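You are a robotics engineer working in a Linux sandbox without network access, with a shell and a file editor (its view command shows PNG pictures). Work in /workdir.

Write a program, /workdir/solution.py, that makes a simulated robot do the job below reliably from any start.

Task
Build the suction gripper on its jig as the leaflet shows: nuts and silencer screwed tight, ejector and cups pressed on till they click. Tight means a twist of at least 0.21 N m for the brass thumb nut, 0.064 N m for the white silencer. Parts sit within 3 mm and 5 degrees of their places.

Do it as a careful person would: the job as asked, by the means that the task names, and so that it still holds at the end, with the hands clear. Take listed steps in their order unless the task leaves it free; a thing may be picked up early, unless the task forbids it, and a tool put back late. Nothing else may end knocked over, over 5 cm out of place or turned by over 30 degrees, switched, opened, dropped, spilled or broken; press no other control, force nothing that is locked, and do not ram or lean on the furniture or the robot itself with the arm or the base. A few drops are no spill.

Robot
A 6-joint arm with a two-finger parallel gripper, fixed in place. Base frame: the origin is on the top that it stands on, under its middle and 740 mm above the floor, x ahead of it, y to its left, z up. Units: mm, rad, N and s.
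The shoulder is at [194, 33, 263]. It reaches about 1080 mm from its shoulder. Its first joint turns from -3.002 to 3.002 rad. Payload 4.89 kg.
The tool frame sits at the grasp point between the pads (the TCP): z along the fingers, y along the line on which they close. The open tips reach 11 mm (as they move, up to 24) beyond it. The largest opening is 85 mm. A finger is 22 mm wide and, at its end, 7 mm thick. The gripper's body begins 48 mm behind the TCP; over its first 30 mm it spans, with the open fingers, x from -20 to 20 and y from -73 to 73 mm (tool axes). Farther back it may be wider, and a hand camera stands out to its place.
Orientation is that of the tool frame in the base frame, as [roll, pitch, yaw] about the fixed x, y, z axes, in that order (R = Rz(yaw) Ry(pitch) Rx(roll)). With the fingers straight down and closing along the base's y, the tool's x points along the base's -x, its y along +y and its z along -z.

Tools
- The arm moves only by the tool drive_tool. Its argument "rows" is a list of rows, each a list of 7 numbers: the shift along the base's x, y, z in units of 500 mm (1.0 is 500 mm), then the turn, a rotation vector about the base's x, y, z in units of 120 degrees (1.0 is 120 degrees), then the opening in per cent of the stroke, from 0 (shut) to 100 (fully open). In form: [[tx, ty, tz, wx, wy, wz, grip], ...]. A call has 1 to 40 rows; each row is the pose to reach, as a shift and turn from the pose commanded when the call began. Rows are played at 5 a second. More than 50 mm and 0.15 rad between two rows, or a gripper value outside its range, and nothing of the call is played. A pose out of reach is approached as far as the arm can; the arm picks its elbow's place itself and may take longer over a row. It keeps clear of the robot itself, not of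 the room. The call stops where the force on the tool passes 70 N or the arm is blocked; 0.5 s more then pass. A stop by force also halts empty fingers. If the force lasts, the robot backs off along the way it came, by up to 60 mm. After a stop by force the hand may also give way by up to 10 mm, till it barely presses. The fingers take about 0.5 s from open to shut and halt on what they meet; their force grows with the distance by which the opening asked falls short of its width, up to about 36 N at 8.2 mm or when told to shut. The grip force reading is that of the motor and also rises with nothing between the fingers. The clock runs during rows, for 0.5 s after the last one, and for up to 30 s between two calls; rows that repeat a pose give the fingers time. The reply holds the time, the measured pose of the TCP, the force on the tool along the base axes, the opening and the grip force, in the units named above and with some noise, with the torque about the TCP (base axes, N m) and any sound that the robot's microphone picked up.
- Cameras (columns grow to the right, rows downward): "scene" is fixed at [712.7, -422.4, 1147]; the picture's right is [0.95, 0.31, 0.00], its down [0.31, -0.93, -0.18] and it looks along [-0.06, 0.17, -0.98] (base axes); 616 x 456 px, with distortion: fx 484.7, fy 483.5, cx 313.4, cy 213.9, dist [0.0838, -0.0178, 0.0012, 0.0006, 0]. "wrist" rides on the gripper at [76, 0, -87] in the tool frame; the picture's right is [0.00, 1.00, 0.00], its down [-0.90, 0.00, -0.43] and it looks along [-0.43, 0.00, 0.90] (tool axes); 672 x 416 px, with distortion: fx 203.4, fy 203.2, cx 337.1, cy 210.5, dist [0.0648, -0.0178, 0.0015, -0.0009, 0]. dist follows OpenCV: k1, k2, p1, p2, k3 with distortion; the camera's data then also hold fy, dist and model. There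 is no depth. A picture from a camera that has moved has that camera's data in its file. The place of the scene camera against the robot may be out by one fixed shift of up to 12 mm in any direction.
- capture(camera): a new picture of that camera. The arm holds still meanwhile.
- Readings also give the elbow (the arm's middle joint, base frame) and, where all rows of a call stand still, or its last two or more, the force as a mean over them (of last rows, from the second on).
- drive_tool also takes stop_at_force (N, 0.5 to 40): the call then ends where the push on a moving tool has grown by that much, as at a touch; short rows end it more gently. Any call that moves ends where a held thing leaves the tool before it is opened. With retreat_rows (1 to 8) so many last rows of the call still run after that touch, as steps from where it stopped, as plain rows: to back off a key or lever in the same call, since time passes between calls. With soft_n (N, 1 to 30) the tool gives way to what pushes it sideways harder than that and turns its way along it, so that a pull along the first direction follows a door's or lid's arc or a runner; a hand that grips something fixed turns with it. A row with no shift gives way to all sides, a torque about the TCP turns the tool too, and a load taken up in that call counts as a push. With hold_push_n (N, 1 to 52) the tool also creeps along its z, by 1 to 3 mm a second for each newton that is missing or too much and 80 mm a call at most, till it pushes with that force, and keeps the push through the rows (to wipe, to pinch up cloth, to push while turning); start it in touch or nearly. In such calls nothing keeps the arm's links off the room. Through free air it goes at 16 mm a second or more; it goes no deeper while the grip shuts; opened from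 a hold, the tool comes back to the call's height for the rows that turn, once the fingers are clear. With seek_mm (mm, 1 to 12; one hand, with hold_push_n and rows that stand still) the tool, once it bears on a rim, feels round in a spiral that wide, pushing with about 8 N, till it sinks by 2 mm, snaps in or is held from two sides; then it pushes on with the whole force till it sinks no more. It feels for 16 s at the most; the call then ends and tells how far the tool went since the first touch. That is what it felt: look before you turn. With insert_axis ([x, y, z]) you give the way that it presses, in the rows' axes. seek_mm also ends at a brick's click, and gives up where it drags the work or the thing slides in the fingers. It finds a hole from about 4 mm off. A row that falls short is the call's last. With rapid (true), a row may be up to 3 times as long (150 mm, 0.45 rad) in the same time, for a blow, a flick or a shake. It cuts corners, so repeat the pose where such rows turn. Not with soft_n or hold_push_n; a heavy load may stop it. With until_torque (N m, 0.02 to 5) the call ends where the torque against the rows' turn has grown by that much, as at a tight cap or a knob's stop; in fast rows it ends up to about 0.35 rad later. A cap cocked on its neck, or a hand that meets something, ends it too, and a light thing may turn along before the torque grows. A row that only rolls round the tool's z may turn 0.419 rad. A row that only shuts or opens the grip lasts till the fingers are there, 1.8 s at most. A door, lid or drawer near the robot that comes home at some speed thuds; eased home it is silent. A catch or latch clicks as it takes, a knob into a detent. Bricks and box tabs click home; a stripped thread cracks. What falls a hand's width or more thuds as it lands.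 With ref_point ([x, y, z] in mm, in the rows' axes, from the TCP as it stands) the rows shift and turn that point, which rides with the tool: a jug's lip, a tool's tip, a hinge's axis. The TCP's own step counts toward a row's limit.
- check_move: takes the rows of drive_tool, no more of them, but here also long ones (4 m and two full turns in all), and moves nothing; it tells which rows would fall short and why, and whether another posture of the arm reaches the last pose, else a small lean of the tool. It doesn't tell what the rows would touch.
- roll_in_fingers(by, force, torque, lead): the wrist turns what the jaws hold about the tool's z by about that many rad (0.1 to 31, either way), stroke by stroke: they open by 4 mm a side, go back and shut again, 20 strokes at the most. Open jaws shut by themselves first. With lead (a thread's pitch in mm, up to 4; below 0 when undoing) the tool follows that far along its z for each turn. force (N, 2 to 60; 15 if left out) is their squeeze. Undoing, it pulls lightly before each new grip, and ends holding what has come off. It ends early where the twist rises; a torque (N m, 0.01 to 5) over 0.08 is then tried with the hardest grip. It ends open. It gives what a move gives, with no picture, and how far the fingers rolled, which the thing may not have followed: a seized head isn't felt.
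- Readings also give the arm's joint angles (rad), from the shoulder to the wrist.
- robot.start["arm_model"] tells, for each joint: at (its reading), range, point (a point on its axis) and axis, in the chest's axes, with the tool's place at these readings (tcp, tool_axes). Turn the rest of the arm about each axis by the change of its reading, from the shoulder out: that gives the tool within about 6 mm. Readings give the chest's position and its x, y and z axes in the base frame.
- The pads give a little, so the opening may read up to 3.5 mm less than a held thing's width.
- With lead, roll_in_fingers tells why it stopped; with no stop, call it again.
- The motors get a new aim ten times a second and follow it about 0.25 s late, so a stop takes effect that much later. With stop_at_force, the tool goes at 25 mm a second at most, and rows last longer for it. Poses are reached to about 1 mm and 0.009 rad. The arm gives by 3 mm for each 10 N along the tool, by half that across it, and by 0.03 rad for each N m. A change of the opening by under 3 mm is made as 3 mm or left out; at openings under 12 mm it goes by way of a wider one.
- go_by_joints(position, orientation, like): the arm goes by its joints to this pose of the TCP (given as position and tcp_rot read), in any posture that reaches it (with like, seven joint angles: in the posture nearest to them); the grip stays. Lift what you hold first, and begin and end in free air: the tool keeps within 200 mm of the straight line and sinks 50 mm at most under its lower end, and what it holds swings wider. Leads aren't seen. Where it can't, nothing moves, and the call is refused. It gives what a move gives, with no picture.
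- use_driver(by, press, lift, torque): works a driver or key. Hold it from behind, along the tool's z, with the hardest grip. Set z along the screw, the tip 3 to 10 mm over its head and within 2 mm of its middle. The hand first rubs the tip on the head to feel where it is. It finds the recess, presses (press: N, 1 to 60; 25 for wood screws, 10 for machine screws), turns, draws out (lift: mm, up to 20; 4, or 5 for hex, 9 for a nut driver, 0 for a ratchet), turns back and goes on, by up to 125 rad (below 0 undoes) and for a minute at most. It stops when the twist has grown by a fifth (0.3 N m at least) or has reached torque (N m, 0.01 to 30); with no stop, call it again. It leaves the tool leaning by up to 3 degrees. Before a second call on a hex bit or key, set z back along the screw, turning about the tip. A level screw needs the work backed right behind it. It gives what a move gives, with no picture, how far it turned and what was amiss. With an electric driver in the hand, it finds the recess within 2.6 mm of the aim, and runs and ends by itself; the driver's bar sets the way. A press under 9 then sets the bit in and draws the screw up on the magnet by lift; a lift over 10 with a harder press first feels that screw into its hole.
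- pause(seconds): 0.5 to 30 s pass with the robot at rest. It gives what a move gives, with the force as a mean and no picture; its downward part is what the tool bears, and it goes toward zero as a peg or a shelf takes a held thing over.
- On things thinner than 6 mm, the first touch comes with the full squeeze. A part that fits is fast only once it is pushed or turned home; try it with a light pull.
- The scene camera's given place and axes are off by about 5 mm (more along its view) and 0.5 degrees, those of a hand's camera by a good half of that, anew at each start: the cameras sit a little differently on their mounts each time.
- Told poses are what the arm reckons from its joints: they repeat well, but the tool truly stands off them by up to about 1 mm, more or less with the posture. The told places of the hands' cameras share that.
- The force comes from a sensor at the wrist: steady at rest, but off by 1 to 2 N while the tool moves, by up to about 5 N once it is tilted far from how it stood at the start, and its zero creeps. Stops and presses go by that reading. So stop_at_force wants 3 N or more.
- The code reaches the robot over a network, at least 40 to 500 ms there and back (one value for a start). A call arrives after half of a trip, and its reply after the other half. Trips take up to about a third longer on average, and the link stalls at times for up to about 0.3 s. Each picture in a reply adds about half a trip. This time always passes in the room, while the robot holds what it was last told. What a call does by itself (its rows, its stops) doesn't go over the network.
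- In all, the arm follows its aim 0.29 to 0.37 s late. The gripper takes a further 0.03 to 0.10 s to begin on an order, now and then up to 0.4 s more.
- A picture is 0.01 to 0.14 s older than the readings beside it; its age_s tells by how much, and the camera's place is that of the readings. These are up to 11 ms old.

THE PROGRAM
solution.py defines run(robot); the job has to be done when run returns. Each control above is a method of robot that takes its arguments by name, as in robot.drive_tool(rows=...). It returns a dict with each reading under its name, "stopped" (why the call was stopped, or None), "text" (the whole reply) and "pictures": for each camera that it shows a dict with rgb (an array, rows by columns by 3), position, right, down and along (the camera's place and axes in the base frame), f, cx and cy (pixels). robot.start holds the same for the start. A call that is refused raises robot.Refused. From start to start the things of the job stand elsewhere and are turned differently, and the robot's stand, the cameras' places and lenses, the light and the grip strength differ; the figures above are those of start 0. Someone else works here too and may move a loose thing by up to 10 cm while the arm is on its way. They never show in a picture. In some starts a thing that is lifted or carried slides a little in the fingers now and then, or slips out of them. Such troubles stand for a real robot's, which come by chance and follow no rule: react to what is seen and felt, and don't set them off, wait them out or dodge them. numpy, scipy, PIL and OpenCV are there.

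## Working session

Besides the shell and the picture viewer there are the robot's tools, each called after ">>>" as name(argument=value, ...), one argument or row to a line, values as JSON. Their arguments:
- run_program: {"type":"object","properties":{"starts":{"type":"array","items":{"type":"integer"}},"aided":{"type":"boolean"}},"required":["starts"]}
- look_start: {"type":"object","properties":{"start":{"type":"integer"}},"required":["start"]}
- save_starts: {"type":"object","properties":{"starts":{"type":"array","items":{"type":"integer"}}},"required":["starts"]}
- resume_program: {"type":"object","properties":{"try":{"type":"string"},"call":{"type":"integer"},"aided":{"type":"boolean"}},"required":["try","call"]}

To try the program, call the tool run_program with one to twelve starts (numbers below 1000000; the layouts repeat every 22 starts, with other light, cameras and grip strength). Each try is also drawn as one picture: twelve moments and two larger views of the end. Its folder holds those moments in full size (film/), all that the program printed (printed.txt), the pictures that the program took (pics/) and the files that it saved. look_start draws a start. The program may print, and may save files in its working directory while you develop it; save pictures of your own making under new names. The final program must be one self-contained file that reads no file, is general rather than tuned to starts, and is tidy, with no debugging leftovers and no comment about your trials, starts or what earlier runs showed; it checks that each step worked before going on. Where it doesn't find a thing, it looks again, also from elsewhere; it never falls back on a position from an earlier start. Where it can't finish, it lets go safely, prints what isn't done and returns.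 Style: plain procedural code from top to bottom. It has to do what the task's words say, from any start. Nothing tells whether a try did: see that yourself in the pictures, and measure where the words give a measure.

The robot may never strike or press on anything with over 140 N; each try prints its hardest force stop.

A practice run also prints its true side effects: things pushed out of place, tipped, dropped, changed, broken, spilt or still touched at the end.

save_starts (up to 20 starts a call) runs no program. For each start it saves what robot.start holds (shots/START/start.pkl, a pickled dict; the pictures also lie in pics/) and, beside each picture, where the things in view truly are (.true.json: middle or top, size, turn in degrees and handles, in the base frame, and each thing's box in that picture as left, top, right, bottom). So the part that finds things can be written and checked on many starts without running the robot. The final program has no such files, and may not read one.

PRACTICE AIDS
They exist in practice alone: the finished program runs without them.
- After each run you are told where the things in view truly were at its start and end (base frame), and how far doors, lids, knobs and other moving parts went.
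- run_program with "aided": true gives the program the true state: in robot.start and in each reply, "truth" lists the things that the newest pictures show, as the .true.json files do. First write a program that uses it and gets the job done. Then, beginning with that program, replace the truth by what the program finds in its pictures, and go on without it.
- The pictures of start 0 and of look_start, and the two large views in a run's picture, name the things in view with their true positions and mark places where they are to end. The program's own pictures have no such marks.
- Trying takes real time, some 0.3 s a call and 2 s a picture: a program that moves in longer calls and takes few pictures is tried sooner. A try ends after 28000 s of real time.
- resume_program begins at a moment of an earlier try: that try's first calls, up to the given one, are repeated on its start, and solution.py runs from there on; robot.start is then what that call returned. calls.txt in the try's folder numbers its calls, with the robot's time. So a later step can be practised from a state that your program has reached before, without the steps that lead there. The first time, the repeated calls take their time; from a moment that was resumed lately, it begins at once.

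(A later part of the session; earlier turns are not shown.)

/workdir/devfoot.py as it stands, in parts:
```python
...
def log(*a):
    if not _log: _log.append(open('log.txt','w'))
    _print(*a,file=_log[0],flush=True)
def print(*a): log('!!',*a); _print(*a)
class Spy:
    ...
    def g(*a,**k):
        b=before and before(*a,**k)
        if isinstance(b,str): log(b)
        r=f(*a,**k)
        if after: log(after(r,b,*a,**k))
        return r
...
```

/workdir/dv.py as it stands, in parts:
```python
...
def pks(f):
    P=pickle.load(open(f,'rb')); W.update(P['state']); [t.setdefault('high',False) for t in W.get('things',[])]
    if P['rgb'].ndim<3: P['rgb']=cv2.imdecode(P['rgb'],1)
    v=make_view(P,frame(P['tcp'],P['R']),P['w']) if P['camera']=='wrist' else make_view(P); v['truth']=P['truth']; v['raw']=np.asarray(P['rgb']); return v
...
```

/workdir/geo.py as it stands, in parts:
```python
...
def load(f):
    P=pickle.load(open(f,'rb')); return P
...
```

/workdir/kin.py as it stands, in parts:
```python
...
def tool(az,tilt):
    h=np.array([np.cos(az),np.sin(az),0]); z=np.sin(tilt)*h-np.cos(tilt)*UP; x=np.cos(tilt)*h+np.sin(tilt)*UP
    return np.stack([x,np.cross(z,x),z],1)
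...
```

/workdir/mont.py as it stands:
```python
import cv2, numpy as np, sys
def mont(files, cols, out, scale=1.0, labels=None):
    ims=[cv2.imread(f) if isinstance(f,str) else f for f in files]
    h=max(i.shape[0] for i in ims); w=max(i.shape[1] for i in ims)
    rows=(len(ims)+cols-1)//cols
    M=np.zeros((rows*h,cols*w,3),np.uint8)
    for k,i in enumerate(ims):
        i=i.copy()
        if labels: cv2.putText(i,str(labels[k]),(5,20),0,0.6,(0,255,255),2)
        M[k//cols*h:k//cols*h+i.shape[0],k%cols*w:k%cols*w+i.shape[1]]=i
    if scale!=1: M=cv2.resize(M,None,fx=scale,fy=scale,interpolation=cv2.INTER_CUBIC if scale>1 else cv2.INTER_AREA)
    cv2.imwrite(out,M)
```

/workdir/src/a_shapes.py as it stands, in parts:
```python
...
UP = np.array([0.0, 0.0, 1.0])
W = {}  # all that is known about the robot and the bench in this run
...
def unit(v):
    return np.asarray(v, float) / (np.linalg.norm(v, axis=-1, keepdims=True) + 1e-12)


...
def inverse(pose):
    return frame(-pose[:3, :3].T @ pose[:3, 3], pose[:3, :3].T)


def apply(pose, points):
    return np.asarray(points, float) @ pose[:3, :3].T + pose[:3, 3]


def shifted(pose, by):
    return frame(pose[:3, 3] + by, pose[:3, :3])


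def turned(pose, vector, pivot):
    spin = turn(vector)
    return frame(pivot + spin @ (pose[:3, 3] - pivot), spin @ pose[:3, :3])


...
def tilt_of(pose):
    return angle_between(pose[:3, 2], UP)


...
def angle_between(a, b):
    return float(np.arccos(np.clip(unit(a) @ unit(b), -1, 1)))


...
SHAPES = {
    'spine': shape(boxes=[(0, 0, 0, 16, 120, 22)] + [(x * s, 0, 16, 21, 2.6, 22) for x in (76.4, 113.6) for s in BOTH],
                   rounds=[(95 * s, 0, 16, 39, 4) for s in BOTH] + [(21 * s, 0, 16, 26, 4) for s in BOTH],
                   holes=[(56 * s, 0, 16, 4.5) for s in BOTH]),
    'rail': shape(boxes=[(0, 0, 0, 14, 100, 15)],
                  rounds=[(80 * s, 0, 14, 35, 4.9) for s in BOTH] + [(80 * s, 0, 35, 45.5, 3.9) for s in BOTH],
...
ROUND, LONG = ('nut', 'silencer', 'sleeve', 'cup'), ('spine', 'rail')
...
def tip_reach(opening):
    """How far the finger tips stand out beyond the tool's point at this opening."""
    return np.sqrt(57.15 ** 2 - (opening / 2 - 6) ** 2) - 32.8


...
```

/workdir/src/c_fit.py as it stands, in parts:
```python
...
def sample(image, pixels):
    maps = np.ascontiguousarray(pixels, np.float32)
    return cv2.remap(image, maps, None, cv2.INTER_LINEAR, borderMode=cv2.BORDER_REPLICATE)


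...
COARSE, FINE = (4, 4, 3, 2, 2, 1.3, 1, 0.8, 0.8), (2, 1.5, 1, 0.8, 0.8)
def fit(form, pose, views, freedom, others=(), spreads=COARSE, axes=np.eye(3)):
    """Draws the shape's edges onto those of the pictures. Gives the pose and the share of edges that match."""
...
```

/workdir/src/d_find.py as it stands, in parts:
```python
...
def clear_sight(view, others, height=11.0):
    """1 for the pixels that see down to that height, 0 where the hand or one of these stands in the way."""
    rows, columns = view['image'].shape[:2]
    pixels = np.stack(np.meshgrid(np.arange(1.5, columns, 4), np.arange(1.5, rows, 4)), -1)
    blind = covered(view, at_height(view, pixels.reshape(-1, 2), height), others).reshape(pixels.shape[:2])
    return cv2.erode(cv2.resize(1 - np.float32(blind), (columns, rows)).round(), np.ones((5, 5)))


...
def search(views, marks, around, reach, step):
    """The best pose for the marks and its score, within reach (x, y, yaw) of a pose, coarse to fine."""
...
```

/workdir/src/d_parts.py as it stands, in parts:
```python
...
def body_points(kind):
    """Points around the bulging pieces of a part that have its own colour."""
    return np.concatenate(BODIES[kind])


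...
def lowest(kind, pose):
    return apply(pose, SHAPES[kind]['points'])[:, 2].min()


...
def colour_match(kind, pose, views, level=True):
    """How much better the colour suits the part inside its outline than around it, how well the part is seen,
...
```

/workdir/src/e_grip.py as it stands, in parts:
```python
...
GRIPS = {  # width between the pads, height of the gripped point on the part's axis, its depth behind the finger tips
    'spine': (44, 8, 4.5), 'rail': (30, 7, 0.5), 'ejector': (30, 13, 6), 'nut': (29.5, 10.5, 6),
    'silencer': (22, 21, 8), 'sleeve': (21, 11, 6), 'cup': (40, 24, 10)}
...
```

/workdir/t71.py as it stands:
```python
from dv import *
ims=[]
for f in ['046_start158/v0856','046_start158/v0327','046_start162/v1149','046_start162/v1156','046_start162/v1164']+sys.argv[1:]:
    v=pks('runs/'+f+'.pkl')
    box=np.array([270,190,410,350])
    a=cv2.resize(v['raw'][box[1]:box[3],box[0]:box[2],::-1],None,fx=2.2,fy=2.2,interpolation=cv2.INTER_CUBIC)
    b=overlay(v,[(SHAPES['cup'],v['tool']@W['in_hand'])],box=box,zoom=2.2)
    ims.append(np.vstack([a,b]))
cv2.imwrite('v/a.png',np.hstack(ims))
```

```bash
cd /workdir && sed -i "s/'046_start162\/v1164'/'046_start162\/v1205'/" t71.py && python3 t71.py; cat src/c_fit.py
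```

```text
# ---------------------------------------------------------------- pictures and edge fitting

def make_view(picture, tool=None, opening=85.0):
    """A picture with its camera; with the tool's pose given, it is one of the hand camera."""
    axes = np.stack([picture['right'], picture['down'], picture['along']], 1)
    rgb = np.asarray(picture['rgb'], np.float32)
    return {'image': cv2.GaussianBlur(rgb, (0, 0), 0.7), 'told': frame(picture['position'], turn(turn_of(axes))),
            'focal': np.array([picture['f'], picture.get('fy', picture['f'])]),
            'centre': np.array([picture['cx'], picture['cy']]), 'dist': np.array(picture.get('dist', np.zeros(5)), float),
            'tool': tool, 'hand': None if tool is None else hand_shape(opening, False)}


def camera(view):
    return view['told'] if view['tool'] is None else view['told'] @ W['eye']


def project(view, points):
    c = apply(inverse(camera(view)), points)
    xy = np.clip(c[..., :2] / np.maximum(c[..., 2:], 1e-3), -2.0, 2.0)
    x, y = xy[..., 0], xy[..., 1]
    k1, k2, p1, p2, k3 = view['dist']
    r = np.minimum(x * x + y * y, 3.6)
    gain = 1 + r * (k1 + r * (k2 + r * k3))
    pixels = np.stack([x * gain + 2 * p1 * x * y + p2 * (r + 2 * x * x), y * gain + p1 * (r + 2 * y * y) + 2 * p2 * x * y], -1)
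    return np.where((c[..., 2:] > 20) & (r[..., None] < 3.6), pixels * view['focal'] + view['centre'], -99.0)


def rays(view, pixels):
    bent = (np.asarray(pixels, float) - view['centre']) / view['focal']
    k1, k2, p1, p2, k3 = view['dist']
    x, y = bent[..., 0], bent[..., 1]
    for _ in range(8):
        r = np.minimum(x * x + y * y, 3.6)
        gain = 1 + r * (k1 + r * (k2 + r * k3))
        x, y = ((bent[..., 0] - 2 * p1 * x * y - p2 * (r + 2 * x * x)) / gain,
                (bent[..., 1] - p1 * (r + 2 * y * y) - 2 * p2 * x * y) / gain)
    return unit(np.stack([x, y, np.ones_like(x)], -1) @ camera(view)[:3, :3].T)


def at_height(view, pixels, z):
    eye, d = camera(view)[:3, 3], rays(view, pixels)
    return eye + d * ((z - eye[2]) / np.minimum(d[..., 2:], -1e-3))


def in_picture(view, pixels, margin=3):
    rows, columns = view['image'].shape[:2]
    return (pixels >= margin).all(-1) & (pixels < (columns - 1 - margin, rows - 1 - margin)).all(-1)


def covered(view, points, others=()):
    """Whether the hand or one of the other (shape, pose) pairs hides each point."""
    eye = camera(view)[:3, 3]
    out = np.zeros(len(points), bool)
    for form, pose in list(others) + ([] if view['tool'] is None else [(view['hand'], view['tool'])]):
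        back = inverse(pose)
        out |= hidden(form, apply(back, points), apply(back, eye), 0.8 if form is view['hand'] else -0.5)
    return out


def seen_edges(form, pose, view, others=(), pixels_apart=2.0):
    """The shape's visible edge points: in the base frame, in the picture, and their normals there."""
    eye = apply(inverse(pose), camera(view)[:3, 3])
    spacing = pixels_apart * np.linalg.norm(eye - form['middle']) / view['focal'][0]
    points, tangents = outline(form, eye, spacing)
    ahead, points = apply(pose, points + 0.2 * tangents), apply(pose, points)
    pixels = project(view, points)
    along = unit(project(view, ahead) - pixels)
    keep = in_picture(view, pixels) & ~covered(view, points, others)
    return points[keep], pixels[keep], np.stack([-along[keep, 1], along[keep, 0]], 1)


def sample(image, pixels):
    maps = np.ascontiguousarray(pixels, np.float32)
    return cv2.remap(image, maps, None, cv2.INTER_LINEAR, borderMode=cv2.BORDER_REPLICATE)


def find_edges(view, pixels, normals, spread):
    """For each point the offset along its normal to the likeliest edge, and that edge's strength from 0 to 1."""
    offsets = np.arange(-np.ceil(2 * spread) - 1.5, np.ceil(2 * spread) + 1.6, 0.5)
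    line = pixels[:, None] + offsets[:, None] * normals[:, None]
    aside = np.stack([-normals[:, 1], normals[:, 0]], 1)[:, None]
    colour = sum(sample(view['image'], line + k * aside) for k in (-1, 0, 1)) / 3
    slope = np.linalg.norm(colour[:, 2:] - colour[:, :-2], axis=2)
    left, mid, right = slope[:, :-2], slope[:, 1:-1], slope[:, 2:]
    strength = np.where((mid >= left) & (mid > right), mid ** 2 / (mid ** 2 + 6.0 ** 2), 0)
    best = np.argmax(strength * (1 + 0.1 * np.log1p(mid)) * np.exp(-0.5 * (offsets[2:-2] / (spread + 0.5)) ** 2), 1)
    pick = np.arange(len(pixels)), best
    fine = 0.25 * (left[pick] - right[pick]) / np.minimum(left[pick] - 2 * mid[pick] + right[pick], -1e-6)
    return offsets[2:-2][best] + np.clip(fine, -0.3, 0.3), strength[pick]


def edge_terms(form, pose, view, others, spread):
    """Edge points, their pixel offsets, weights, and how many pixels each moves for a mm along each base axis."""
    points, pixels, normals = seen_edges(form, pose, view, others)
    if not len(points):
        return points, np.zeros(0), np.zeros(0), points
    offset, strength = find_edges(view, pixels, normals, spread)
    rate = np.stack([((project(view, points + 0.1 * e) - pixels) * normals).sum(1) / 0.1 for e in np.eye(3)], 1)
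    return points, offset, strength / (1 + (offset / spread) ** 2) ** 2, np.clip(rate, -10, 10)


LYING = (50, 50, 0.3, 0.002, 0.002, 1)  # how freely a fit may shift and turn a thing: along, then about x, y, z
STANDING = (50, 50, 0.3, 0.002, 0.002, 0.002)
LOOSE = (30, 30, 30, 0.6, 0.6, 0.6)
COARSE, FINE = (4, 4, 3, 2, 2, 1.3, 1, 0.8, 0.8), (2, 1.5, 1, 0.8, 0.8)


def fit(form, pose, views, freedom, others=(), spreads=COARSE, axes=np.eye(3)):
    """Draws the shape's edges onto those of the pictures. Gives the pose and the share of edges that match."""
    total, share = np.zeros(6), 0.0
    for spread in spreads:
        pivot = apply(pose, form['middle'])
        points, offset, weight, rate = map(np.concatenate, zip(*[edge_terms(form, pose, v, others, spread) for v in views]))
        if len(points) < 10:
            return pose, 0.0
        share = float(weight.mean())
        rows = np.c_[rate @ axes, np.cross(points - pivot, rate) @ axes]
        weight = weight / max(spread, 1.0) ** 2
        stiff = 1 / np.square(freedom)
        step = np.linalg.solve(rows.T @ (rows * weight[:, None]) + np.diag(stiff), rows.T @ (weight * offset) - stiff * total)
        total += step
        pose = shifted(turned(pose, axes @ step[3:], pivot), axes @ step[:3])
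    return pose, share
```

View /workdir/v/a.png

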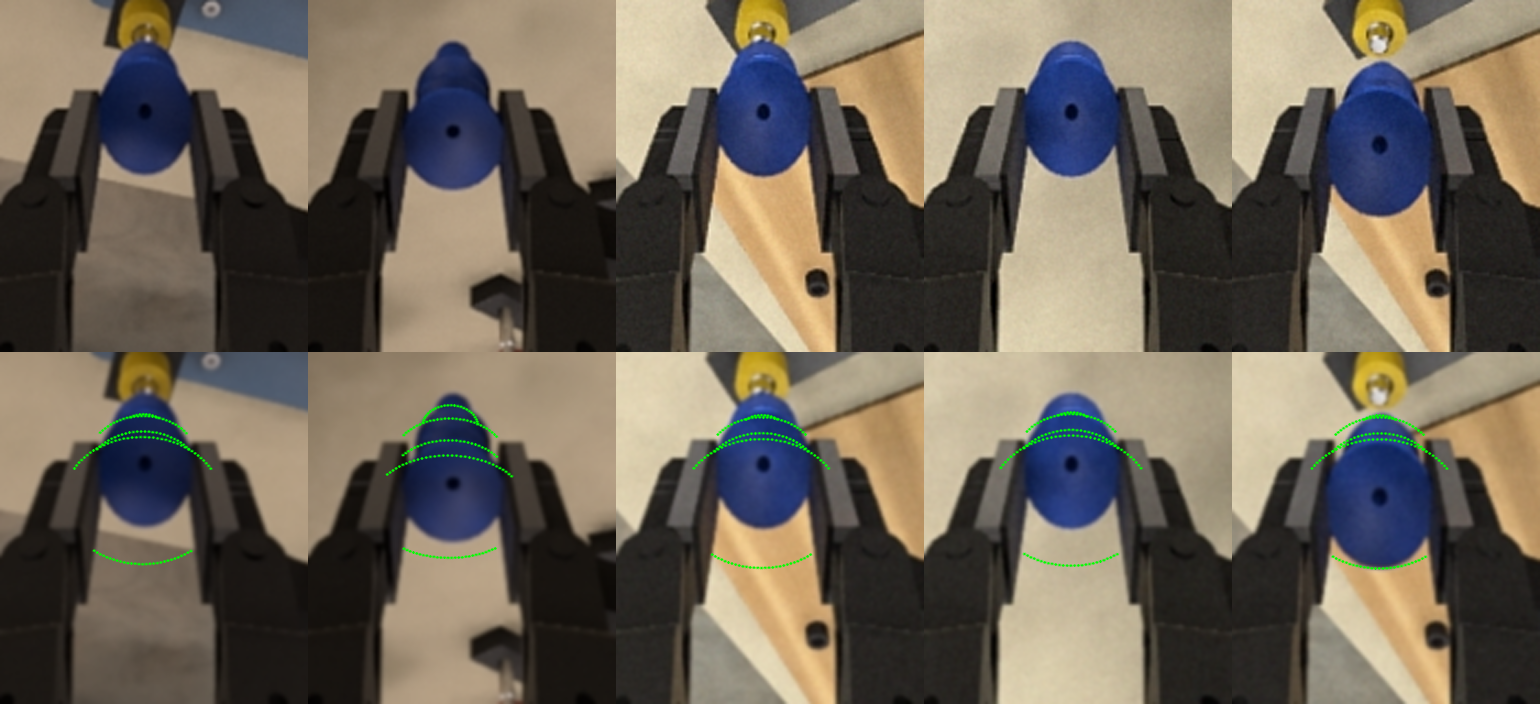

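```bash
cd /workdir && cat > t72.py <<'E'
import re,glob,collections
import numpy as np
C=collections.Counter(); ev=[]
for f in sorted(glob.glob('runs/0[2-4]*_start*/log.txt')):
    L=open(f).read().split('\n'); kind=None; cap=None; mv=None
    if int(f[5:8])<30: continue
    for i,l in enumerate(L):
        m=re.match(r'  pick (\w+)',l)
        if m: kind=m[1]; C[kind]+=1
        m=re.match(r'\s+#(\d+) capture',l)
        if m: cap=int(m[1])
        m=re.match(r'  in_hand moved \[(.*?)\] \[(.*?)\]',l)
        if m:
            mv=np.array(m[1].split(),float); rot=np.array(m[2].split(),float); hc=cap
            if np.linalg.norm(mv)>2.5 or abs(rot).max()>4: ev.append((f[5:-8],kind,cap,'moved',mv,rot[1]))
        m=re.match(r'  let go (\w+) \[(.*?)\] y.*ax\[(.*?)\] tool',l)
        if m:
            p=np.array(m[2].split(),float); ax=np.array(m[3].split(),float)
            if ax[2]>0.99 and 2.5<abs(p[2])<30: ev.append((f[5:-8],kind,hc,'letgo z',p[2]))
        m=re.match(r'  in after (\d+) calls at \[(.*?)\]',l)
        if m:
            p=np.array(m[2].split(),float); exp={'spine':0,'rail':0,'nut':7.6,'ejector':1,'silencer':5,'sleeve':0,'cup':1}[kind]
            if abs(p[2]-exp)>3: ev.append((f[5:-8],kind,hc,'in at',p))
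        if 'meets something' in l: ev.append((f[5:-8],kind,hc,'MEETS'))
        if 'left the fingers' in l: C[kind+' lost']+=1
print(C)
for e in ev: print(*e)
E
python3 t72.py
```

```text
Counter({'cup': 418, 'sleeve': 398, 'nut': 238, 'rail': 231, 'silencer': 172, 'ejector': 167, 'spine': 99, 'ejector lost': 18, 'rail lost': 17, 'nut lost': 14, 'spine lost': 12, 'silencer lost': 11, 'sleeve lost': 9, 'cup lost': 7})
030_start68 rail 399 moved [ 0.1 -0.1 -3.5] 0.1
030_start68 rail 622 moved [0.1 0.1 3.6] 0.1
030_start68 rail 667 moved [ 0.1  0.1 -3.5] 0.1
030_start73 silencer 215 moved [-3.6 -0.   3. ] -1.5
030_start73 silencer 215 letgo z -2.9
030_start73 sleeve 464 moved [-1.5 -0.1  2. ] -0.3
030_start73 sleeve 491 moved [-2.   0.1  2.1] -0.3
030_start73 sleeve 560 moved [-1.9 -0.   2.2] 0.2
030_start76 spine 206 moved [ 0.  -0.2  2.5] 0.1
030_start76 silencer 400 in at [-0.2  1.6  1.2]
030_start76 sleeve 529 moved [-3.4  0.   3.3] 0.1
030_start76 cup 593 moved [ 4.1 -0.1 -2.4] 6.2
030_start79 sleeve 77 moved [-2.8  0.1  2.6] 0.1
030_start79 sleeve 77 letgo z -2.7
030_start79 sleeve 101 moved [-1.7  0.   2.7] -0.4
030_start79 silencer 180 moved [-3.4 -0.   2.9] 1.9
030_start79 sleeve 427 moved [-1.7  0.1  2.5] 0.3
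030_start79 sleeve 478 moved [-1.9 -0.1  2.9] 0.2
030_start79 sleeve 519 moved [-2.1  0.  -1.8] 0.2
030_start80 silencer 497 moved [-0.9 -0.   2.5] 2.0
030_start80 sleeve 574 moved [-1.9  0.   1.9] -0.2
030_start81 spine 149 moved [0.1 0.  2.5] -0.0
030_start81 cup 545 in at [ 1.1 -6.1 11.5]
030_start84 sleeve 56 moved [-1.8 -0.   2.2] -0.2
030_start84 cup 102 moved [-3.2  0.   2.9] -1.7
030_start84 cup 102 letgo z -3.1
030_start86 sleeve 450 moved [-1.9  0.1  2.8] 0.3
034_start104 cup 262 letgo z -6.2
034_start105 nut 684 MEETS
034_start105 nut 738 MEETS
034_start105 nut 792 MEETS
034_start105 nut 847 MEETS
034_start105 nut 899 MEETS
034_start105 ejector 1268 letgo z 5.5
034_start109 sleeve 1492 letgo z 2.7
034_start92 silencer 426 moved [ 0.  -0.   3.4] 0.0
034_start92 nut 830 MEETS
034_start92 nut 988 MEETS
034_start92 nut 1039 MEETS
034_start92 nut 1089 MEETS
034_start92 nut 1141 MEETS
034_start92 nut 1190 MEETS
034_start92 nut 1245 MEETS
034_start92 nut 1297 MEETS
034_start92 nut 1346 MEETS
034_start92 nut 1346 MEETS
035_start110 sleeve 674 moved [-4.2  0.   1.1] -3.8
035_start113 cup 279 moved [-3.6  0.  -3.7] -11.2
035_start114 silencer 388 moved [0.  0.1 6.2] 0.0
035_start114 nut 933 moved [0.  0.  5.2] -0.0
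035_start114 silencer 1056 moved [ 0.  -0.   3.3] 0.0
035_start115 spine 235 MEETS
035_start115 spine 242 moved [ 2.3  0.2 -1. ] 9.1
035_start115 spine 242 letgo z 5.6
035_start117 sleeve 284 letgo z 2.8
035_start117 rail 474 moved [-0.1 -0.3  4. ] -0.1
035_start120 ejector 639 moved [-0.  -0.3  3.2] -0.1
035_start120 silencer 679 in at [-0.2 -0.4  1.7]
036_start123 silencer 229 moved [-0.   0.1 -3.1] 0.0
036_start126 ejector 1193 moved [-0.   0.2  3.9] 0.0
036_start127 ejector 463 moved [-1.3  0.1 -0.1] -5.4
036_start127 silencer 537 moved [ 0.  -0.   3.3] 0.0
036_start127 cup 706 moved [-0.   0.  -3.4] -0.0
036_start128 silencer 367 moved [-4.2  0.1  5.9] 0.1
036_start128 silencer 367 letgo z -4.1
038_start122 ejector 546 moved [-2.5  0.2  1.2] -5.3
039_start126 ejector 685 moved [-4.   0.1  5.2] -5.3
041_start133 cup 932 moved [-7.6 -0.   3.9] -15.0
041_start133 cup 946 letgo z 10.6
041_start135 silencer 444 letgo z -2.8
041_start136 spine 511 moved [ 3.4 -0.1 -5.4] 13.9
041_start137 spine 227 moved [-1.2 -0.1  0.1] -10.0
041_start139 ejector 625 moved [-2.5 -0.   0.1] -6.9
041_start140 silencer 597 in at [ 0.1 -0.3  1.5]
042_start145 silencer 228 letgo z -5.7
042_start147 ejector 829 moved [-0.  -0.1  3. ] -0.1
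042_start150 silencer 327 letgo z 2.8
042_start151 sleeve 204 moved [-0.   0.1 -4.7] 0.0
042_start152 cup 315 moved [-7.5  0.   6.6] -8.1
042_start152 cup 315 letgo z -5.8
046_start158 cup 327 letgo z 6.0
046_start158 silencer 437 moved [ 0.  -0.1  5.4] -0.0
046_start158 cup 856 MEETS
046_start159 spine 230 moved [ 1.3 -0.2  0.2] 10.6
046_start159 cup 882 letgo z 4.5
046_start161 cup 273 letgo z 3.3
046_start162 cup 330 moved [-10.2  -0.1  11.7] -0.1
046_start162 cup 369 letgo z 3.2
046_start162 silencer 878 letgo z 2.8
046_start162 cup 1149 MEETS
046_start162 cup 1164 letgo z 15.6
046_start170 spine 396 moved [ 0.  -0.1  3.6] 0.0
046_start170 cup 1057 moved [-0.  -0.1 -2.5] -0.0
046_start172 silencer 586 letgo z 7.9
```

```bash
cd /workdir && cat > t73.py <<'E'
# dataset of in-hand pictures with the slide that touch showed
import re,glob,pickle,os
import numpy as np
out=[]
for f in sorted(glob.glob('runs/0[3-4]*_start*/log.txt')):
    L=open(f).read().split('\n'); kind=None; cap=None; rec=None; d=os.path.dirname(f)
    for i,l in enumerate(L):
        m=re.match(r'  pick (\w+)',l)
        if m: kind=m[1]; acc=np.zeros(3)
        m=re.match(r'  picked w([\d.]+)',l)
        if m: first=True
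        m=re.match(r'\s+#(\d+) capture',l)
        if m: cap=int(m[1])
        m=re.match(r'  in_hand moved \[(.*?)\] \[(.*?)\]',l)
        if m and kind:
            rec=dict(f=f'{d}/v{cap:04d}.pkl',kind=kind,mv=np.array(m[1].split(),float),rot=np.array(m[2].split(),float),dz=None,mode=None,first=first); first=False
            if os.path.exists(rec['f']): out.append(rec)
            # touch
            for j in range(i+1,min(i+14,len(L))):
                m2=re.match(r'  feel (\w+) \[(.*?)\]',L[j])
                if m2:
                    seat=np.array(m2[2].split(),float); rim={'spine':10,'rail':23,'nut':9.2,'ejector':10,'silencer':8,'sleeve':31.5,'cup':9}[kind]
                    for k in (j+1,j+2):
                        m3=re.search(r' p\[(.*?)\].*FORCE',L[k])
                        if m3: rec['dz']=float(m3[1].split(',')[2])-seat[2]-rim; rec['mode']='feel'; break
                    for k in range(j+1,min(j+45,len(L))):
                        m3=re.match(r'  in after (\d+) calls at \[(.*?)\]',L[k])
                        if m3: rec['at']=np.array(m3[2].split(),float); rec['calls']=int(m3[1]); break
                        if L[k].startswith('!!'): break
                    break
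                m2=re.match(r'  let go (\w+) \[(.*?)\] y.*ax\[(.*?)\] tool',L[j])
                if m2:
                    if float(m2[3].split()[2])>0.99: rec['dz']=float(m2[2].split()[2]); rec['mode']='rest'
                    break
                if 'capture' in L[j]: break
pickle.dump(out,open('inhand.pkl','wb'))
import collections
print(len(out))
for k in ('spine','rail','nut','ejector','silencer','sleeve','cup'):
    for mode in ('feel','rest'):
        z=np.array([r['dz'] for r in out if r['kind']==k and r['mode']==mode])
        if len(z): print(k,mode,len(z),np.percentile(z,[0,2,10,50,90,98,100]).round(1))
E
python3 t73.py; sed -n 1,60p src/d_find.py
```

```text
1718
spine feel 74 [ 0.2  0.3  0.6  1.1  1.6  2.  12.2]
spine rest 13 [-0.3 -0.3 -0.2  0.4  1.3  4.6  5.6]
rail feel 154 [-1.  -1.  -0.7 -0.3  0.2 20.9 21.7]
rail rest 73 [-1.3 -0.9 -0.6 -0.2  0.4  0.8  1.2]
nut feel 152 [-2.  -0.9 -0.8 -0.4  0.3 17.8 18.3]
nut rest 73 [-0.8 -0.8 -0.4 -0.1  0.3  0.6  0.9]
ejector feel 75 [0.  0.  0.2 0.6 1.  1.2 1.5]
ejector rest 54 [-1.1 -0.8 -0.7 -0.3  0.2  0.4  5.5]
silencer feel 59 [-2.  -1.8 -0.9 -0.2  0.2  0.4  0.5]
silencer rest 77 [-5.7 -3.5 -1.5  0.   1.7  2.8  7.9]
sleeve feel 248 [-2.7 -1.7 -0.3  0.1  0.4  0.7  1. ]
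sleeve rest 118 [-2.7 -1.9 -0.8 -0.1  0.3  1.7  2.8]
cup feel 247 [-1.1 -0.8 -0.5  0.4  1.1  1.7 16.3]
cup rest 151 [-6.2 -1.5 -1.1  0.2  1.7  4.5 15.6]
# ---------------------------------------------------------------- colours

def ramp(values, none, full):
    return np.clip((values - none) / (full - none), 0, 1)


def filled(layer):
    outlines, _ = cv2.findContours(np.uint8(layer > 0.5), cv2.RETR_EXTERNAL, cv2.CHAIN_APPROX_SIMPLE)
    return np.maximum(layer, cv2.drawContours(np.zeros_like(layer), outlines, -1, 1, cv2.FILLED))


def layers(view):
    """Per pixel: lightness and warmth against the bench's tone, and how well the colour suits each thing."""
    if view.get('tone') is not W['tone']:
        red, green, blue = np.moveaxis(np.log(view['image'] + 10) - W['tone'], 2, 0).astype(np.float32)
        light, warm, yellow = (red + green + blue) / 3, red - blue, green - (red + blue) / 2
        grey = ramp(warm, -0.04, -0.11) * ramp(warm, -0.42, -0.32)
        glare = ramp(view['image'].max(2), 240, 250) * ramp(light, 0.12, 0.22) * ramp(abs(yellow), 0.1, 0.06)
        gold = ramp(yellow, 0.07, 0.14)
        gold = filled(np.maximum(gold, glare * cv2.dilate(gold, np.ones((31, 31)))))
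        view['tone'], view['layers'] = W['tone'], {
            'light': light, 'jig': ramp(warm, -0.05, -0.45) * ramp(warm, -1.0, -0.75), 'nut': gold, 'sleeve': gold, 'cup': ramp(warm, -0.65, -0.9),
            'bench': ramp(abs(warm), 0.1, 0.06) * ramp(abs(yellow), 0.05, 0.03) * ramp(light, -0.8, -0.55),
            'board': ramp(warm, 0.15, 0.28) * ramp(abs(yellow - 0.03), 0.1, 0.06),
            'ejector': ramp(yellow, -0.05, -0.14) * ramp(warm, 0.05, 0.25),
            'rail': np.maximum(grey * ramp(light, -0.1, -0.35), ramp(light, -0.75, -1.05) * ramp(abs(warm), 0.45, 0.3)),
            'spine': np.maximum(grey * ramp(light, -0.8, -0.45), glare),
            'silencer': np.maximum(grey * ramp(light, -0.45, -0.1), glare)}
    return view['layers']


def note_bench_tone(views):
    """Takes the bench's colour from a ring close around the jig."""
    ring = apply(W['jig'], [(x, y, 0) for x in range(-160, 161, 10) for y in range(-130, 131, 10) if abs(x) > 135 or abs(y) > 115])
    ring = ring[[gap(point[None] + UP, room()) > 3 for point in ring]]
    tones = [sample(v['image'], project(v, ring)[None])[0][in_picture(v, project(v, ring)) & ~covered(v, ring, room())] for v in views]
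    tones = np.log(np.concatenate(tones) + 10)
    light = tones.mean(1, keepdims=True)
    W['tone'] = np.percentile(light, 65) + np.median(tones - light, 0)


def clear_sight(view, others, height=11.0):
    """1 for the pixels that see down to that height, 0 where the hand or one of these stands in the way."""
    rows, columns = view['image'].shape[:2]
    pixels = np.stack(np.meshgrid(np.arange(1.5, columns, 4), np.arange(1.5, rows, 4)), -1)
    blind = covered(view, at_height(view, pixels.reshape(-1, 2), height), others).reshape(pixels.shape[:2])
    return cv2.erode(cv2.resize(1 - np.float32(blind), (columns, rows)).round(), np.ones((5, 5)))


# ---------------------------------------------------------------- finding the jig, the board and the leaflet

def top_marks(form, values, step):
    """Points on the shape's top and on the bench around it, each with the value that goes with its height."""
    x, y = [np.arange(step / 2 - reach, reach, step) for reach in step * np.ceil((form['half'][:2] + 20) / step)]
    points = np.stack(np.broadcast_arrays(x[:, None], y, 0.0), -1).reshape(-1, 3)
    expected = np.zeros(len(points))
    for height, value in values:
        inside = distance(form, points * (1, 1, 0) + (height - 0.5) * UP) < 0
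        points[inside, 2], expected[inside] = height, value
    return points, expected
```

```bash
cd /workdir && cat > t74.py <<'E'
from dv import *
D=pickle.load(open('inhand.pkl','rb'))
import random
random.seed(1)
kind=sys.argv[1]
R=[r for r in D if r['kind']==kind and r['dz'] is not None]
odd=[r for r in R if abs(r['dz'])>3 or np.linalg.norm(r['mv'])>4]
for r in odd+random.sample(R,6):
    v=pks(r['f']); tool=v['tool']; g=tool@W['in_hand']
    v['sight']=clear_sight(v,[],apply(g,body_points(kind))[:,2].min()-20)
    cs=[colour_match(kind,shifted(g,-s*UP),[v])[0] for s in range(-6,22,3)]
    sh=[fit(SHAPES[kind],shifted(g,-s*UP),[v],(1,0.1,1,0.002,0.002,0.002),spreads=FINE,axes=tool[:3,:3])[1] for s in range(-6,22,3)]
    true=r['dz']-(tool[:3,:3]@r['mv'])[2]
    print(r['f'][5:-4],r['mode'],'true %.1f'%true,'lean %.0f'%np.degrees(angle_between(tool[:3,2],-UP)),'T%.0f'%np.degrees(tilt_of(g)),np.array(cs),np.array(sh))
E
python3 t74.py cup; python3 t74.py silencer
```

```text
030_start76/v0593 rest true -1.1 lean 0 T0 [0.54 0.72 0.86 0.81 0.55 0.4  0.37 0.34 0.31 0.27] [0.33 0.27 0.47 0.36 0.18 0.17 0.11 0.12 0.08 0.04]
030_start81/v0545 feel true 12.2 lean 0 T0 [-0.    0.13  0.31  0.45  0.6   0.74  0.83  0.77  0.62  0.5 ] [0.08 0.14 0.12 0.11 0.16 0.22 0.19 0.2  0.18 0.14]
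030_start84/v0102 rest true 1.2 lean 54 T0 [0.71 0.74 0.76 0.78 0.74 0.65 0.54 0.42 0.35 0.3 ] [0.11 0.19 0.21 0.26 0.1  0.08 0.03 0.02 0.03 0.02]
034_start104/v0262 rest true -6.2 lean 0 T0 [0.64 0.75 0.81 0.74 0.6  0.45 0.4  0.37 0.34 0.32] [0.19 0.18 0.27 0.26 0.12 0.12 0.13 0.05 0.05 0.04]
035_start113/v0279 rest true -2.9 lean 23 T0 [0.55 0.47 0.35 0.32 0.32 0.31 0.29 0.26 0.18 0.09] [0.21 0.12 0.09 0.12 0.07 0.08 0.05 0.05 0.04 0.05]
041_start133/v0946 rest true 10.5 lean 15 T0 [0.24 0.32 0.41 0.51 0.59 0.68 0.74 0.83 0.87 0.75] [0.1  0.21 0.19 0.2  0.28 0.28 0.29 0.28 0.32 0.17]
042_start152/v0315 rest true 1.8 lean 8 T0 [0.47 0.56 0.64 0.71 0.75 0.68 0.55 0.45 0.41 0.38] [0.14 0.17 0.17 0.19 0.14 0.11 0.09 0.09 0.06 0.07]
046_start158/v0327 rest true 6.0 lean 12 T0 [0.33 0.47 0.59 0.66 0.69 0.63 0.47 0.36 0.34 0.32] [0.06 0.13 0.17 0.13 0.26 0.09 0.08 0.04 0.04 0.02]
046_start158/v0856 feel true 16.3 lean 0 T0 [0.17 0.27 0.38 0.5  0.6  0.68 0.72 0.74 0.72 0.62] [0.06 0.07 0.16 0.13 0.11 0.17 0.12 0.23 0.1  0.15]
046_start159/v0882 rest true 4.6 lean 47 T0 [0.19 0.26 0.38 0.43 0.34 0.26 0.24 0.2  0.12 0.1 ] [0.28 0.18 0.23 0.33 0.15 0.11 0.18 0.12 0.11 0.08]
046_start161/v0273 rest true 3.2 lean 43 T0 [0.25 0.31 0.43 0.55 0.41 0.28 0.25 0.22 0.15 0.12] [0.19 0.2  0.19 0.27 0.13 0.09 0.12 0.11 0.18 0.1 ]
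046_start162/v0369 rest true 2.5 lean 47 T0 [0.24 0.33 0.45 0.38 0.21 0.17 0.16 0.12 0.09 0.08] [0.22 0.19 0.16 0.34 0.13 0.09 0.19 0.16 0.14 0.15]
046_start162/v1149 feel true 16.3 lean 0 T0 [0.11 0.21 0.33 0.47 0.58 0.67 0.73 0.76 0.74 0.64] [0.1  0.13 0.17 0.2  0.23 0.13 0.18 0.26 0.21 0.15]
046_start162/v1164 rest true 15.6 lean 0 T0 [0.17 0.27 0.41 0.54 0.64 0.72 0.75 0.76 0.69 0.56] [0.09 0.11 0.18 0.17 0.15 0.14 0.15 0.2  0.09 0.13]
034_start93/v1138 feel true -0.4 lean 0 T0 [0.66 0.75 0.79 0.69 0.5  0.4  0.35 0.32 0.3  0.28] [0.18 0.21 0.28 0.15 0.14 0.15 0.07 0.12 0.12 0.1 ]
042_start148/v1508 rest true -1.3 lean 0 T0 [0.66 0.85 0.86 0.62 0.44 0.38 0.34 0.31 0.28 0.25] [0.15 0.28 0.54 0.35 0.11 0.17 0.14 0.07 0.04 0.03]
046_start172/v0238 rest true 1.5 lean 54 T0 [0.68 0.72 0.76 0.78 0.78 0.73 0.63 0.51 0.42 0.36] [0.09 0.1  0.18 0.28 0.21 0.1  0.09 0.04 0.01 0.  ]
030_start81/v0613 feel true -0.3 lean 1 T0 [0.66 0.75 0.78 0.71 0.52 0.4  0.35 0.33 0.31 0.28] [0.22 0.3  0.31 0.19 0.21 0.16 0.12 0.18 0.18 0.11]
035_start119/v0848 feel true -0.3 lean 0 T0 [0.62 0.73 0.77 0.72 0.54 0.43 0.38 0.37 0.35 0.32] [0.18 0.22 0.24 0.11 0.14 0.13 0.09 0.09 0.13 0.11]
034_start91/v1600 feel true 0.4 lean 0 T0 [0.66 0.77 0.82 0.71 0.5  0.41 0.39 0.37 0.35 0.32] [0.18 0.19 0.2  0.18 0.13 0.15 0.09 0.11 0.14 0.11]
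030_start73/v0215 rest true 1.8 lean 55 T0 [ 0.6   0.62  0.64  0.62  0.48  0.32  0.16  0.07  0.02 -0.01] [0.15 0.35 0.41 0.47 0.46 0.18 0.18 0.17 0.14 0.14]
030_start79/v0180 rest true -0.8 lean 56 T0 [ 0.39  0.09 -0.04 -0.1  -0.11 -0.09 -0.02  0.01  0.03  0.04] [0.15 0.26 0.17 0.08 0.06 0.07 0.09 0.11 0.13 0.12]
036_start128/v0367 rest true 2.7 lean 56 T0 [ 0.58  0.6   0.62  0.59  0.45  0.3   0.15  0.04 -0.01 -0.05] [0.26 0.33 0.47 0.51 0.28 0.19 0.16 0.14 0.2  0.19]
042_start145/v0228 rest true -5.5 lean 39 T0 [0.78 0.8  0.82 0.82 0.77 0.71 0.65 0.59 0.49 0.44] [0.35 0.27 0.34 0.33 0.24 0.16 0.2  0.21 0.21 0.19]
046_start158/v0437 rest true 3.7 lean 56 T0 [-0.08  0.   -0.   -0.01 -0.02 -0.02 -0.01 -0.01 -0.01 -0.01] [0.07 0.07 0.34 0.56 0.33 0.13 0.08 0.07 0.11 0.09]
046_start172/v0586 rest true 8.0 lean 44 T0 [0.59 0.62 0.63 0.65 0.64 0.59 0.53 0.46 0.38 0.3 ] [0.34 0.42 0.46 0.47 0.46 0.41 0.36 0.3  0.25 0.19]
035_start112/v0424 rest true 2.2 lean 44 T0 [-0.14 -0.12  0.04  0.03 -0.03  0.05  0.06  0.06  0.05  0.05] [0.16 0.23 0.49 0.67 0.15 0.17 0.08 0.1  0.1  0.1 ]
034_start105/v1707 rest true -0.3 lean 56 T0 [ 1.51  0.17  0.03 -0.03 -0.01 -0.01 -0.01 -0.01 -0.01 -0.01] [0.17 0.21 0.46 0.12 0.19 0.07 0.14 0.11 0.18 0.1 ]
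036_start131/v0265 rest true -0.5 lean 56 T0 [ 0.6   0.63  0.62  0.47  0.31  0.11  0.04  0.01 -0.01 -0.04] [0.41 0.48 0.5  0.54 0.16 0.13 0.14 0.16 0.19 0.19]
035_start110/v0205 rest true 0.4 lean 56 T0 [  -0.26 1789.8     0.37    0.01   -0.02   -0.03   -0.04   -0.04   -0.03   -0.03] [0.1  0.1  0.47 0.32 0.17 0.22 0.08 0.14 0.13 0.16]
046_start161/v0669 feel true 0.2 lean 1 T0 [0.25 0.4  0.44 0.41 0.37 0.38 0.4  0.42 0.42 0.39] [0.15 0.15 0.53 0.46 0.17 0.12 0.15 0.13 0.12 0.14]
046_start156/v0321 rest true 0.2 lean 44 T0 [ 0.03  0.03  0.03 -0.06 -0.02  0.    0.    0.    0.    0.  ] [0.1  0.38 0.54 0.22 0.06 0.07 0.07 0.07 0.12 0.09]
```

```bash
cd /workdir && cp -r src src_old8 && cat > t75.py <<'E'
from dv import *
D=pickle.load(open('inhand.pkl','rb'))
part=int(sys.argv[1]); out=[]
for r in D[part::2]:
    if r['dz'] is None or int(r['f'][5:8])<34: continue
    if r['kind'] in('rail','spine','sleeve','nut','ejector') and abs(r['dz'])<2 and np.linalg.norm(r['mv'])<2 and hash(r['f'])%3: continue
    v=pks(r['f']); kind=r['kind']; tool=v['tool']; g=tool@W['in_hand']; y=tool[:3,1]
    width=GRIPS[kind][0]
    down=unit(y[2]*y-UP); axes=np.stack([np.cross(y,down),y,down],1)
    v['sight']=clear_sight(v,[],apply(g,body_points(kind))[:,2].min()-20)
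    C=[]
    def add(tag,start,free,spreads,ax):
        pose,share=fit(SHAPES[kind],start,[v],(free[0],0.1,free[1],0.002,free[2],0.002),spreads=spreads,axes=ax)
        c,wt,_=colour_match(kind,pose,[v]); ch=inverse(g)@pose
        C.append(dict(tag=tag,share=share,col=c,wt=wt,drop=lowest(kind,g)-lowest(kind,pose),mv=tool[:3,:3].T@(pose[:3,3]-g[:3,3]),tilt=tilt_of(ch)))
    add('keep',g,(1,0.05,0.002),FINE,tool[:3,:3])
    add('z',g,(0.05,8,0.002),COARSE,tool[:3,:3])
    for s in (4,8,12,16): add('s%d'%s,shifted(g,s*down),(0.3,2,0.002),FINE,axes)
    for angle in ([0] if kind in ROUND else 0.18*np.arange(-2,3)):
        add('free' if angle==0 else 'swiv',turned(g,angle*y,apply(tool,(0,0,tip_reach(width)-5))),(8,8,0.3),(6,5)+COARSE,tool[:3,:3])
    r['C']=C; r['true']=r['dz']-(tool[:3,:3]@r['mv'])[2]; r['lean']=angle_between(tool[:3,2],-UP); r['R']=tool[:3,:3]; out.append(r)
pickle.dump(out,open(f'inhand{part}.pkl','wb'))
E
export PYTHONHASHSEED=0 OMP_NUM_THREADS=1; (timeout 550 python3 t75.py 0 &) ; time timeout 550 python3 t75.py 1; sleep 8; ls -la inhand?.pkl
```

```text
-rw-r--r-- 1 agent agent 619549 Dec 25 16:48 inhand0.pkl
-rw-r--r-- 1 agent agent 542086 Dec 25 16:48 inhand1.pkl
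real	1m4.874s
user	0m59.061s
sys	0m0.533s
```

```bash
cd /workdir && cat > t76.py <<'E'
import pickle,numpy as np,sys
np.set_printoptions(suppress=True,precision=2,linewidth=200)
D=pickle.load(open('inhand0.pkl','rb'))+pickle.load(open('inhand1.pkl','rb'))
def old(r):
    def sc(c):
        t=c['tag']
        if t[0]=='s' and t!='swiv': return -9
        return c['share']-{'keep':0,'z':.06,'free':.13,'swiv':.2}[t]-0.12*(t in('free','swiv') and np.linalg.norm(c['mv'])<5 and c['tilt']<.1)
    return max(r['C'],key=sc)
def new(lam,ps,useZ,kinds=None):
    def f(r):
        def sc(c):
            t=c['tag']
            if t=='z' and not useZ: return -9
            pen={'keep':0,'z':.06,'free':.13,'swiv':.2}.get(t,ps)
            return c['share']+(lam if kinds is None or r['kind'] in kinds else 0)*np.clip(c['col'],0,1)*(c['wt']>0.1)-pen-0.12*(t in('free','swiv') and np.linalg.norm(c['mv'])<5 and c['tilt']<.1)
        return max(r['C'],key=sc)
    return f
def ev(name,f,show=False):
    line=name
    for k in ('spine','rail','nut','ejector','silencer','sleeve','cup'):
        R=[r for r in D if r['kind']==k and not(k in('nut','rail') and r['true']>15)]
        e=np.array([f(r)['drop']-r['true'] for r in R]); e-=np.median(e)
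        line+=f" | {k} {len(e)} {np.sqrt((e**2).mean()):.2f} {(abs(e)>2.5).sum()}/{(abs(e)>5).sum()}"
        if show:
            for r,x in zip(R,e):
                if abs(x)>3: c=f(r); print('   ',r['f'][5:],k,r['mode'],'true %.1f lean %.0f'%(r['true'],np.degrees(r['lean'])),c['tag'],'drop %.1f'%c['drop'],c['mv'])
    print(line)
if __name__=='__main__':
  ev('old',old)
  for lam in (0,0.5,1,2):
    for ps in (0.06,0.1):
        for z in (0,1): ev(f'{lam} {ps} {z}',new(lam,ps,z))
E
python3 t76.py
```

```text
old | spine 25 8.18 4/4 | rail 61 0.32 0/0 | nut 58 0.44 0/0 | ejector 29 1.28 2/0 | silencer 123 1.30 8/2 | sleeve 102 0.56 2/0 | cup 357 1.83 10/7
0 0.06 0 | spine 25 8.18 4/4 | rail 61 0.31 0/0 | nut 58 0.46 0/0 | ejector 29 1.03 1/0 | silencer 123 1.29 7/2 | sleeve 102 0.55 0/0 | cup 357 1.62 14/7
0 0.06 1 | spine 25 8.18 4/4 | rail 61 0.31 0/0 | nut 58 0.43 0/0 | ejector 29 1.02 1/0 | silencer 123 1.33 8/2 | sleeve 102 0.54 0/0 | cup 357 1.56 10/6
0 0.1 0 | spine 25 8.18 4/4 | rail 61 0.31 0/0 | nut 58 0.46 0/0 | ejector 29 1.21 2/0 | silencer 123 1.27 6/2 | sleeve 102 0.52 1/0 | cup 357 1.82 14/8
0 0.1 1 | spine 25 8.18 4/4 | rail 61 0.32 0/0 | nut 58 0.44 0/0 | ejector 29 1.23 2/0 | silencer 123 1.30 8/2 | sleeve 102 0.50 1/0 | cup 357 1.77 10/7
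0.5 0.06 0 | spine 25 7.19 4/4 | rail 61 0.31 0/0 | nut 58 0.43 0/0 | ejector 29 1.03 1/0 | silencer 123 1.28 6/2 | sleeve 102 0.55 0/0 | cup 357 1.07 9/5
0.5 0.06 1 | spine 25 7.20 4/4 | rail 61 0.31 0/0 | nut 58 0.43 0/0 | ejector 29 1.02 1/0 | silencer 123 1.31 7/2 | sleeve 102 0.53 0/0 | cup 357 1.05 7/5
0.5 0.1 0 | spine 25 7.19 4/4 | rail 61 0.31 0/0 | nut 58 0.46 0/0 | ejector 29 1.21 2/0 | silencer 123 1.28 7/2 | sleeve 102 0.56 1/0 | cup 357 1.12 11/6
0.5 0.1 1 | spine 25 7.20 4/4 | rail 61 0.32 0/0 | nut 58 0.44 0/0 | ejector 29 1.22 2/0 | silencer 123 1.29 7/2 | sleeve 102 0.54 1/0 | cup 357 1.10 9/6
1 0.06 0 | spine 25 8.15 4/4 | rail 61 0.31 0/0 | nut 58 0.43 0/0 | ejector 29 1.03 1/0 | silencer 123 1.29 6/2 | sleeve 102 0.62 1/0 | cup 357 1.17 12/6
1 0.06 1 | spine 25 8.15 4/4 | rail 61 0.31 0/0 | nut 58 0.43 0/0 | ejector 29 1.03 1/0 | silencer 123 1.32 7/2 | sleeve 102 0.61 1/0 | cup 357 1.14 10/6
1 0.1 0 | spine 25 8.15 4/4 | rail 61 0.31 0/0 | nut 58 0.46 0/0 | ejector 29 1.21 2/0 | silencer 123 1.28 6/2 | sleeve 102 0.56 1/0 | cup 357 1.15 11/6
1 0.1 1 | spine 25 8.15 4/4 | rail 61 0.32 0/0 | nut 58 0.44 0/0 | ejector 29 1.22 2/0 | silencer 123 1.30 7/2 | sleeve 102 0.54 1/0 | cup 357 1.12 9/6
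2 0.06 0 | spine 25 10.51 4/4 | rail 61 0.31 0/0 | nut 58 0.43 0/0 | ejector 29 1.03 1/0 | silencer 123 1.30 6/2 | sleeve 102 0.62 1/0 | cup 357 1.12 14/5
2 0.06 1 | spine 25 10.51 4/4 | rail 61 0.31 0/0 | nut 58 0.43 0/0 | ejector 29 1.03 1/0 | silencer 123 1.33 7/2 | sleeve 102 0.61 1/0 | cup 357 1.11 12/5
2 0.1 0 | spine 25 10.51 4/4 | rail 61 0.31 0/0 | nut 58 0.46 0/0 | ejector 29 1.21 2/0 | silencer 123 1.25 5/2 | sleeve 102 0.61 1/0 | cup 357 1.10 12/5
2 0.1 1 | spine 25 10.51 4/4 | rail 61 0.32 0/0 | nut 58 0.44 0/0 | ejector 29 1.22 2/0 | silencer 123 1.28 6/2 | sleeve 102 0.59 1/0 | cup 357 1.10 11/5
```

```bash
cd /workdir && cat > t77.py <<'E'
from t76 import *
ev('n',new(0.5,0.06,0),True)
for r in D:
    if r['f'][5:-4] in ('034_start104/v0262','042_start152/v0315','046_start162/v0330','035_start113/v0279','041_start133/v0946','046_start162/v1149'):
        print(r['f'],r['true'])
        for c in r['C']: print('     ',c['tag'],'%.2f %.2f'%(c['share'],c['col']),c['mv'],'drop %.1f tilt %.2f'%(c['drop'],c['tilt']))
E
python3 t77.py
```

```text
    035_start115/v0235.pkl spine feel true 12.2 lean 0 swiv drop 25.6 [ 0.83  0.01 -0.67]
    041_start137/v0227.pkl spine rest true 0.7 lean 12 swiv drop 21.2 [-1.19 -0.14  0.08]
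    035_start115/v0242.pkl spine rest true 4.6 lean 0 swiv drop 20.1 [ 0.61  0.31 -0.14]
    041_start136/v0511.pkl spine rest true -6.6 lean 22 free drop 11.6 [-1.27 -0.03 -1.42]
    041_start139/v0625.pkl ejector rest true 2.1 lean 46 free drop 5.9 [-2.53 -0.04  0.08]
    046_start172/v0586.pkl silencer rest true 8.0 lean 44 keep drop 0.0 [-0.06  0.01  0.  ]
    036_start128/v0367.pkl silencer rest true 2.7 lean 56 free drop 6.8 [-4.16  0.12  5.92]
    042_start145/v0228.pkl silencer rest true -5.5 lean 39 keep drop 0.3 [-0.4   0.05  0.  ]
    034_start104/v0262.pkl cup rest true -6.2 lean 0 keep drop -0.0 [ 0.39  0.   -0.  ]
    036_start127/v0706.pkl cup feel true -2.6 lean 0 free drop 1.5 [-6.49  0.    0.05]
    041_start133/v0946.pkl cup rest true 10.5 lean 15 s16 drop 16.1 [-4.41  0.01 15.49]
    042_start147/v0202.pkl cup rest true 0.2 lean 23 s4 drop 3.5 [-1.36 -0.    3.22]
    046_start157/v0399.pkl cup rest true 4.2 lean 23 keep drop 0.2 [0.6 0.  0. ]
    034_start93/v0149.pkl cup rest true 0.1 lean 23 free drop 6.0 [-5.27 -0.    3.63]
    034_start96/v0143.pkl cup rest true 0.1 lean 23 free drop 5.5 [-4.43  0.01  3.75]
    042_start152/v0315.pkl cup rest true 1.8 lean 8 free drop 8.8 [-7.47  0.    6.61]
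n | spine 25 7.19 4/4 | rail 61 0.31 0/0 | nut 58 0.43 0/0 | ejector 29 1.03 1/0 | silencer 123 1.28 6/2 | sleeve 102 0.55 0/0 | cup 357 1.07 9/5
runs/034_start104/v0262.pkl -6.2015999957333365
      keep 0.27 0.81 [ 0.39  0.   -0.  ] drop -0.0 tilt 0.00
      z 0.27 0.81 [ 0.   -0.    0.51] drop 0.5 tilt 0.00
      s4 0.18 0.75 [-0.13 -0.    2.99] drop 3.0 tilt 0.00
      s8 0.11 0.51 [-0.05 -0.    7.29] drop 7.3 tilt 0.00
      s12 0.12 0.42 [-0.14  0.01 10.87] drop 10.9 tilt 0.00
      s16 0.05 0.36 [-0.09 -0.   15.56] drop 15.6 tilt 0.00
      free 0.30 0.81 [ 0.84 -0.01 -0.07] drop 0.2 tilt 0.03
runs/035_start113/v0279.pkl -2.9246731026048125
      keep 0.09 0.36 [-0.24 -0.01  0.  ] drop -0.1 tilt 0.00
      z 0.12 0.44 [ 0.   -0.01 -2.94] drop -2.7 tilt 0.00
      s4 0.11 0.32 [1.46 0.   3.38] drop 3.7 tilt 0.00
      s8 0.08 0.32 [ 3.07 -0.    7.17] drop 7.8 tilt 0.00
      s12 0.05 0.29 [ 4.82  0.   11.13] drop 12.1 tilt 0.00
      s16 0.06 0.23 [ 6.55  0.   15.22] drop 16.6 tilt 0.00
      free 0.26 0.53 [-3.61  0.01 -3.7 ] drop -3.1 tilt 0.20
runs/041_start133/v0946.pkl 10.547232214390773
      keep 0.20 0.43 [ 0.25 -0.01  0.  ] drop -0.1 tilt 0.00
      z 0.18 0.45 [-0.   -0.02  0.73] drop 0.7 tilt 0.00
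      s4 0.23 0.55 [-0.89  0.    3.8 ] drop 3.9 tilt 0.00
      s8 0.28 0.62 [-1.86  0.01  6.59] drop 6.8 tilt 0.00
      s12 0.29 0.79 [-4.06 -0.   13.83] drop 14.4 tilt 0.00
      s16 0.30 0.85 [-4.41  0.01 15.49] drop 16.1 tilt 0.00
      free 0.25 0.49 [-3.95  0.   -0.52] drop 1.7 tilt 0.14
runs/042_start152/v0315.pkl 1.801473407676239
      keep 0.17 0.62 [-0.57  0.01  0.  ] drop 0.1 tilt 0.00
      z 0.15 0.61 [-0.    0.01 -0.73] drop -0.7 tilt 0.00
      s4 0.17 0.73 [-0.46  0.    3.72] drop 3.7 tilt 0.00
      s8 0.11 0.74 [-1.05 -0.01  6.79] drop 6.9 tilt 0.00
      s12 0.10 0.56 [-1.66  0.   11.56] drop 11.7 tilt 0.00
      s16 0.06 0.45 [-2.23  0.01 14.96] drop 15.1 tilt 0.00
      free 0.36 0.68 [-7.47  0.    6.61] drop 8.8 tilt 0.14
runs/046_start162/v1149.pkl 16.303199991466656
      keep 0.16 0.39 [ 0.75 -0.01  0.  ] drop 0.0 tilt 0.00
      z 0.20 0.42 [0.   0.   1.83] drop 1.8 tilt 0.00
      s4 0.15 0.48 [-0.07 -0.    3.45] drop 3.4 tilt 0.00
      s8 0.17 0.62 [-0.06  0.01  7.29] drop 7.3 tilt 0.00
      s12 0.19 0.72 [ 0.09 -0.01 11.39] drop 11.4 tilt 0.00
      s16 0.26 0.76 [ 0.   -0.   15.52] drop 15.5 tilt 0.00
      free 0.20 0.41 [-1.86 -0.01 -0.24] drop 0.9 tilt 0.14
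```

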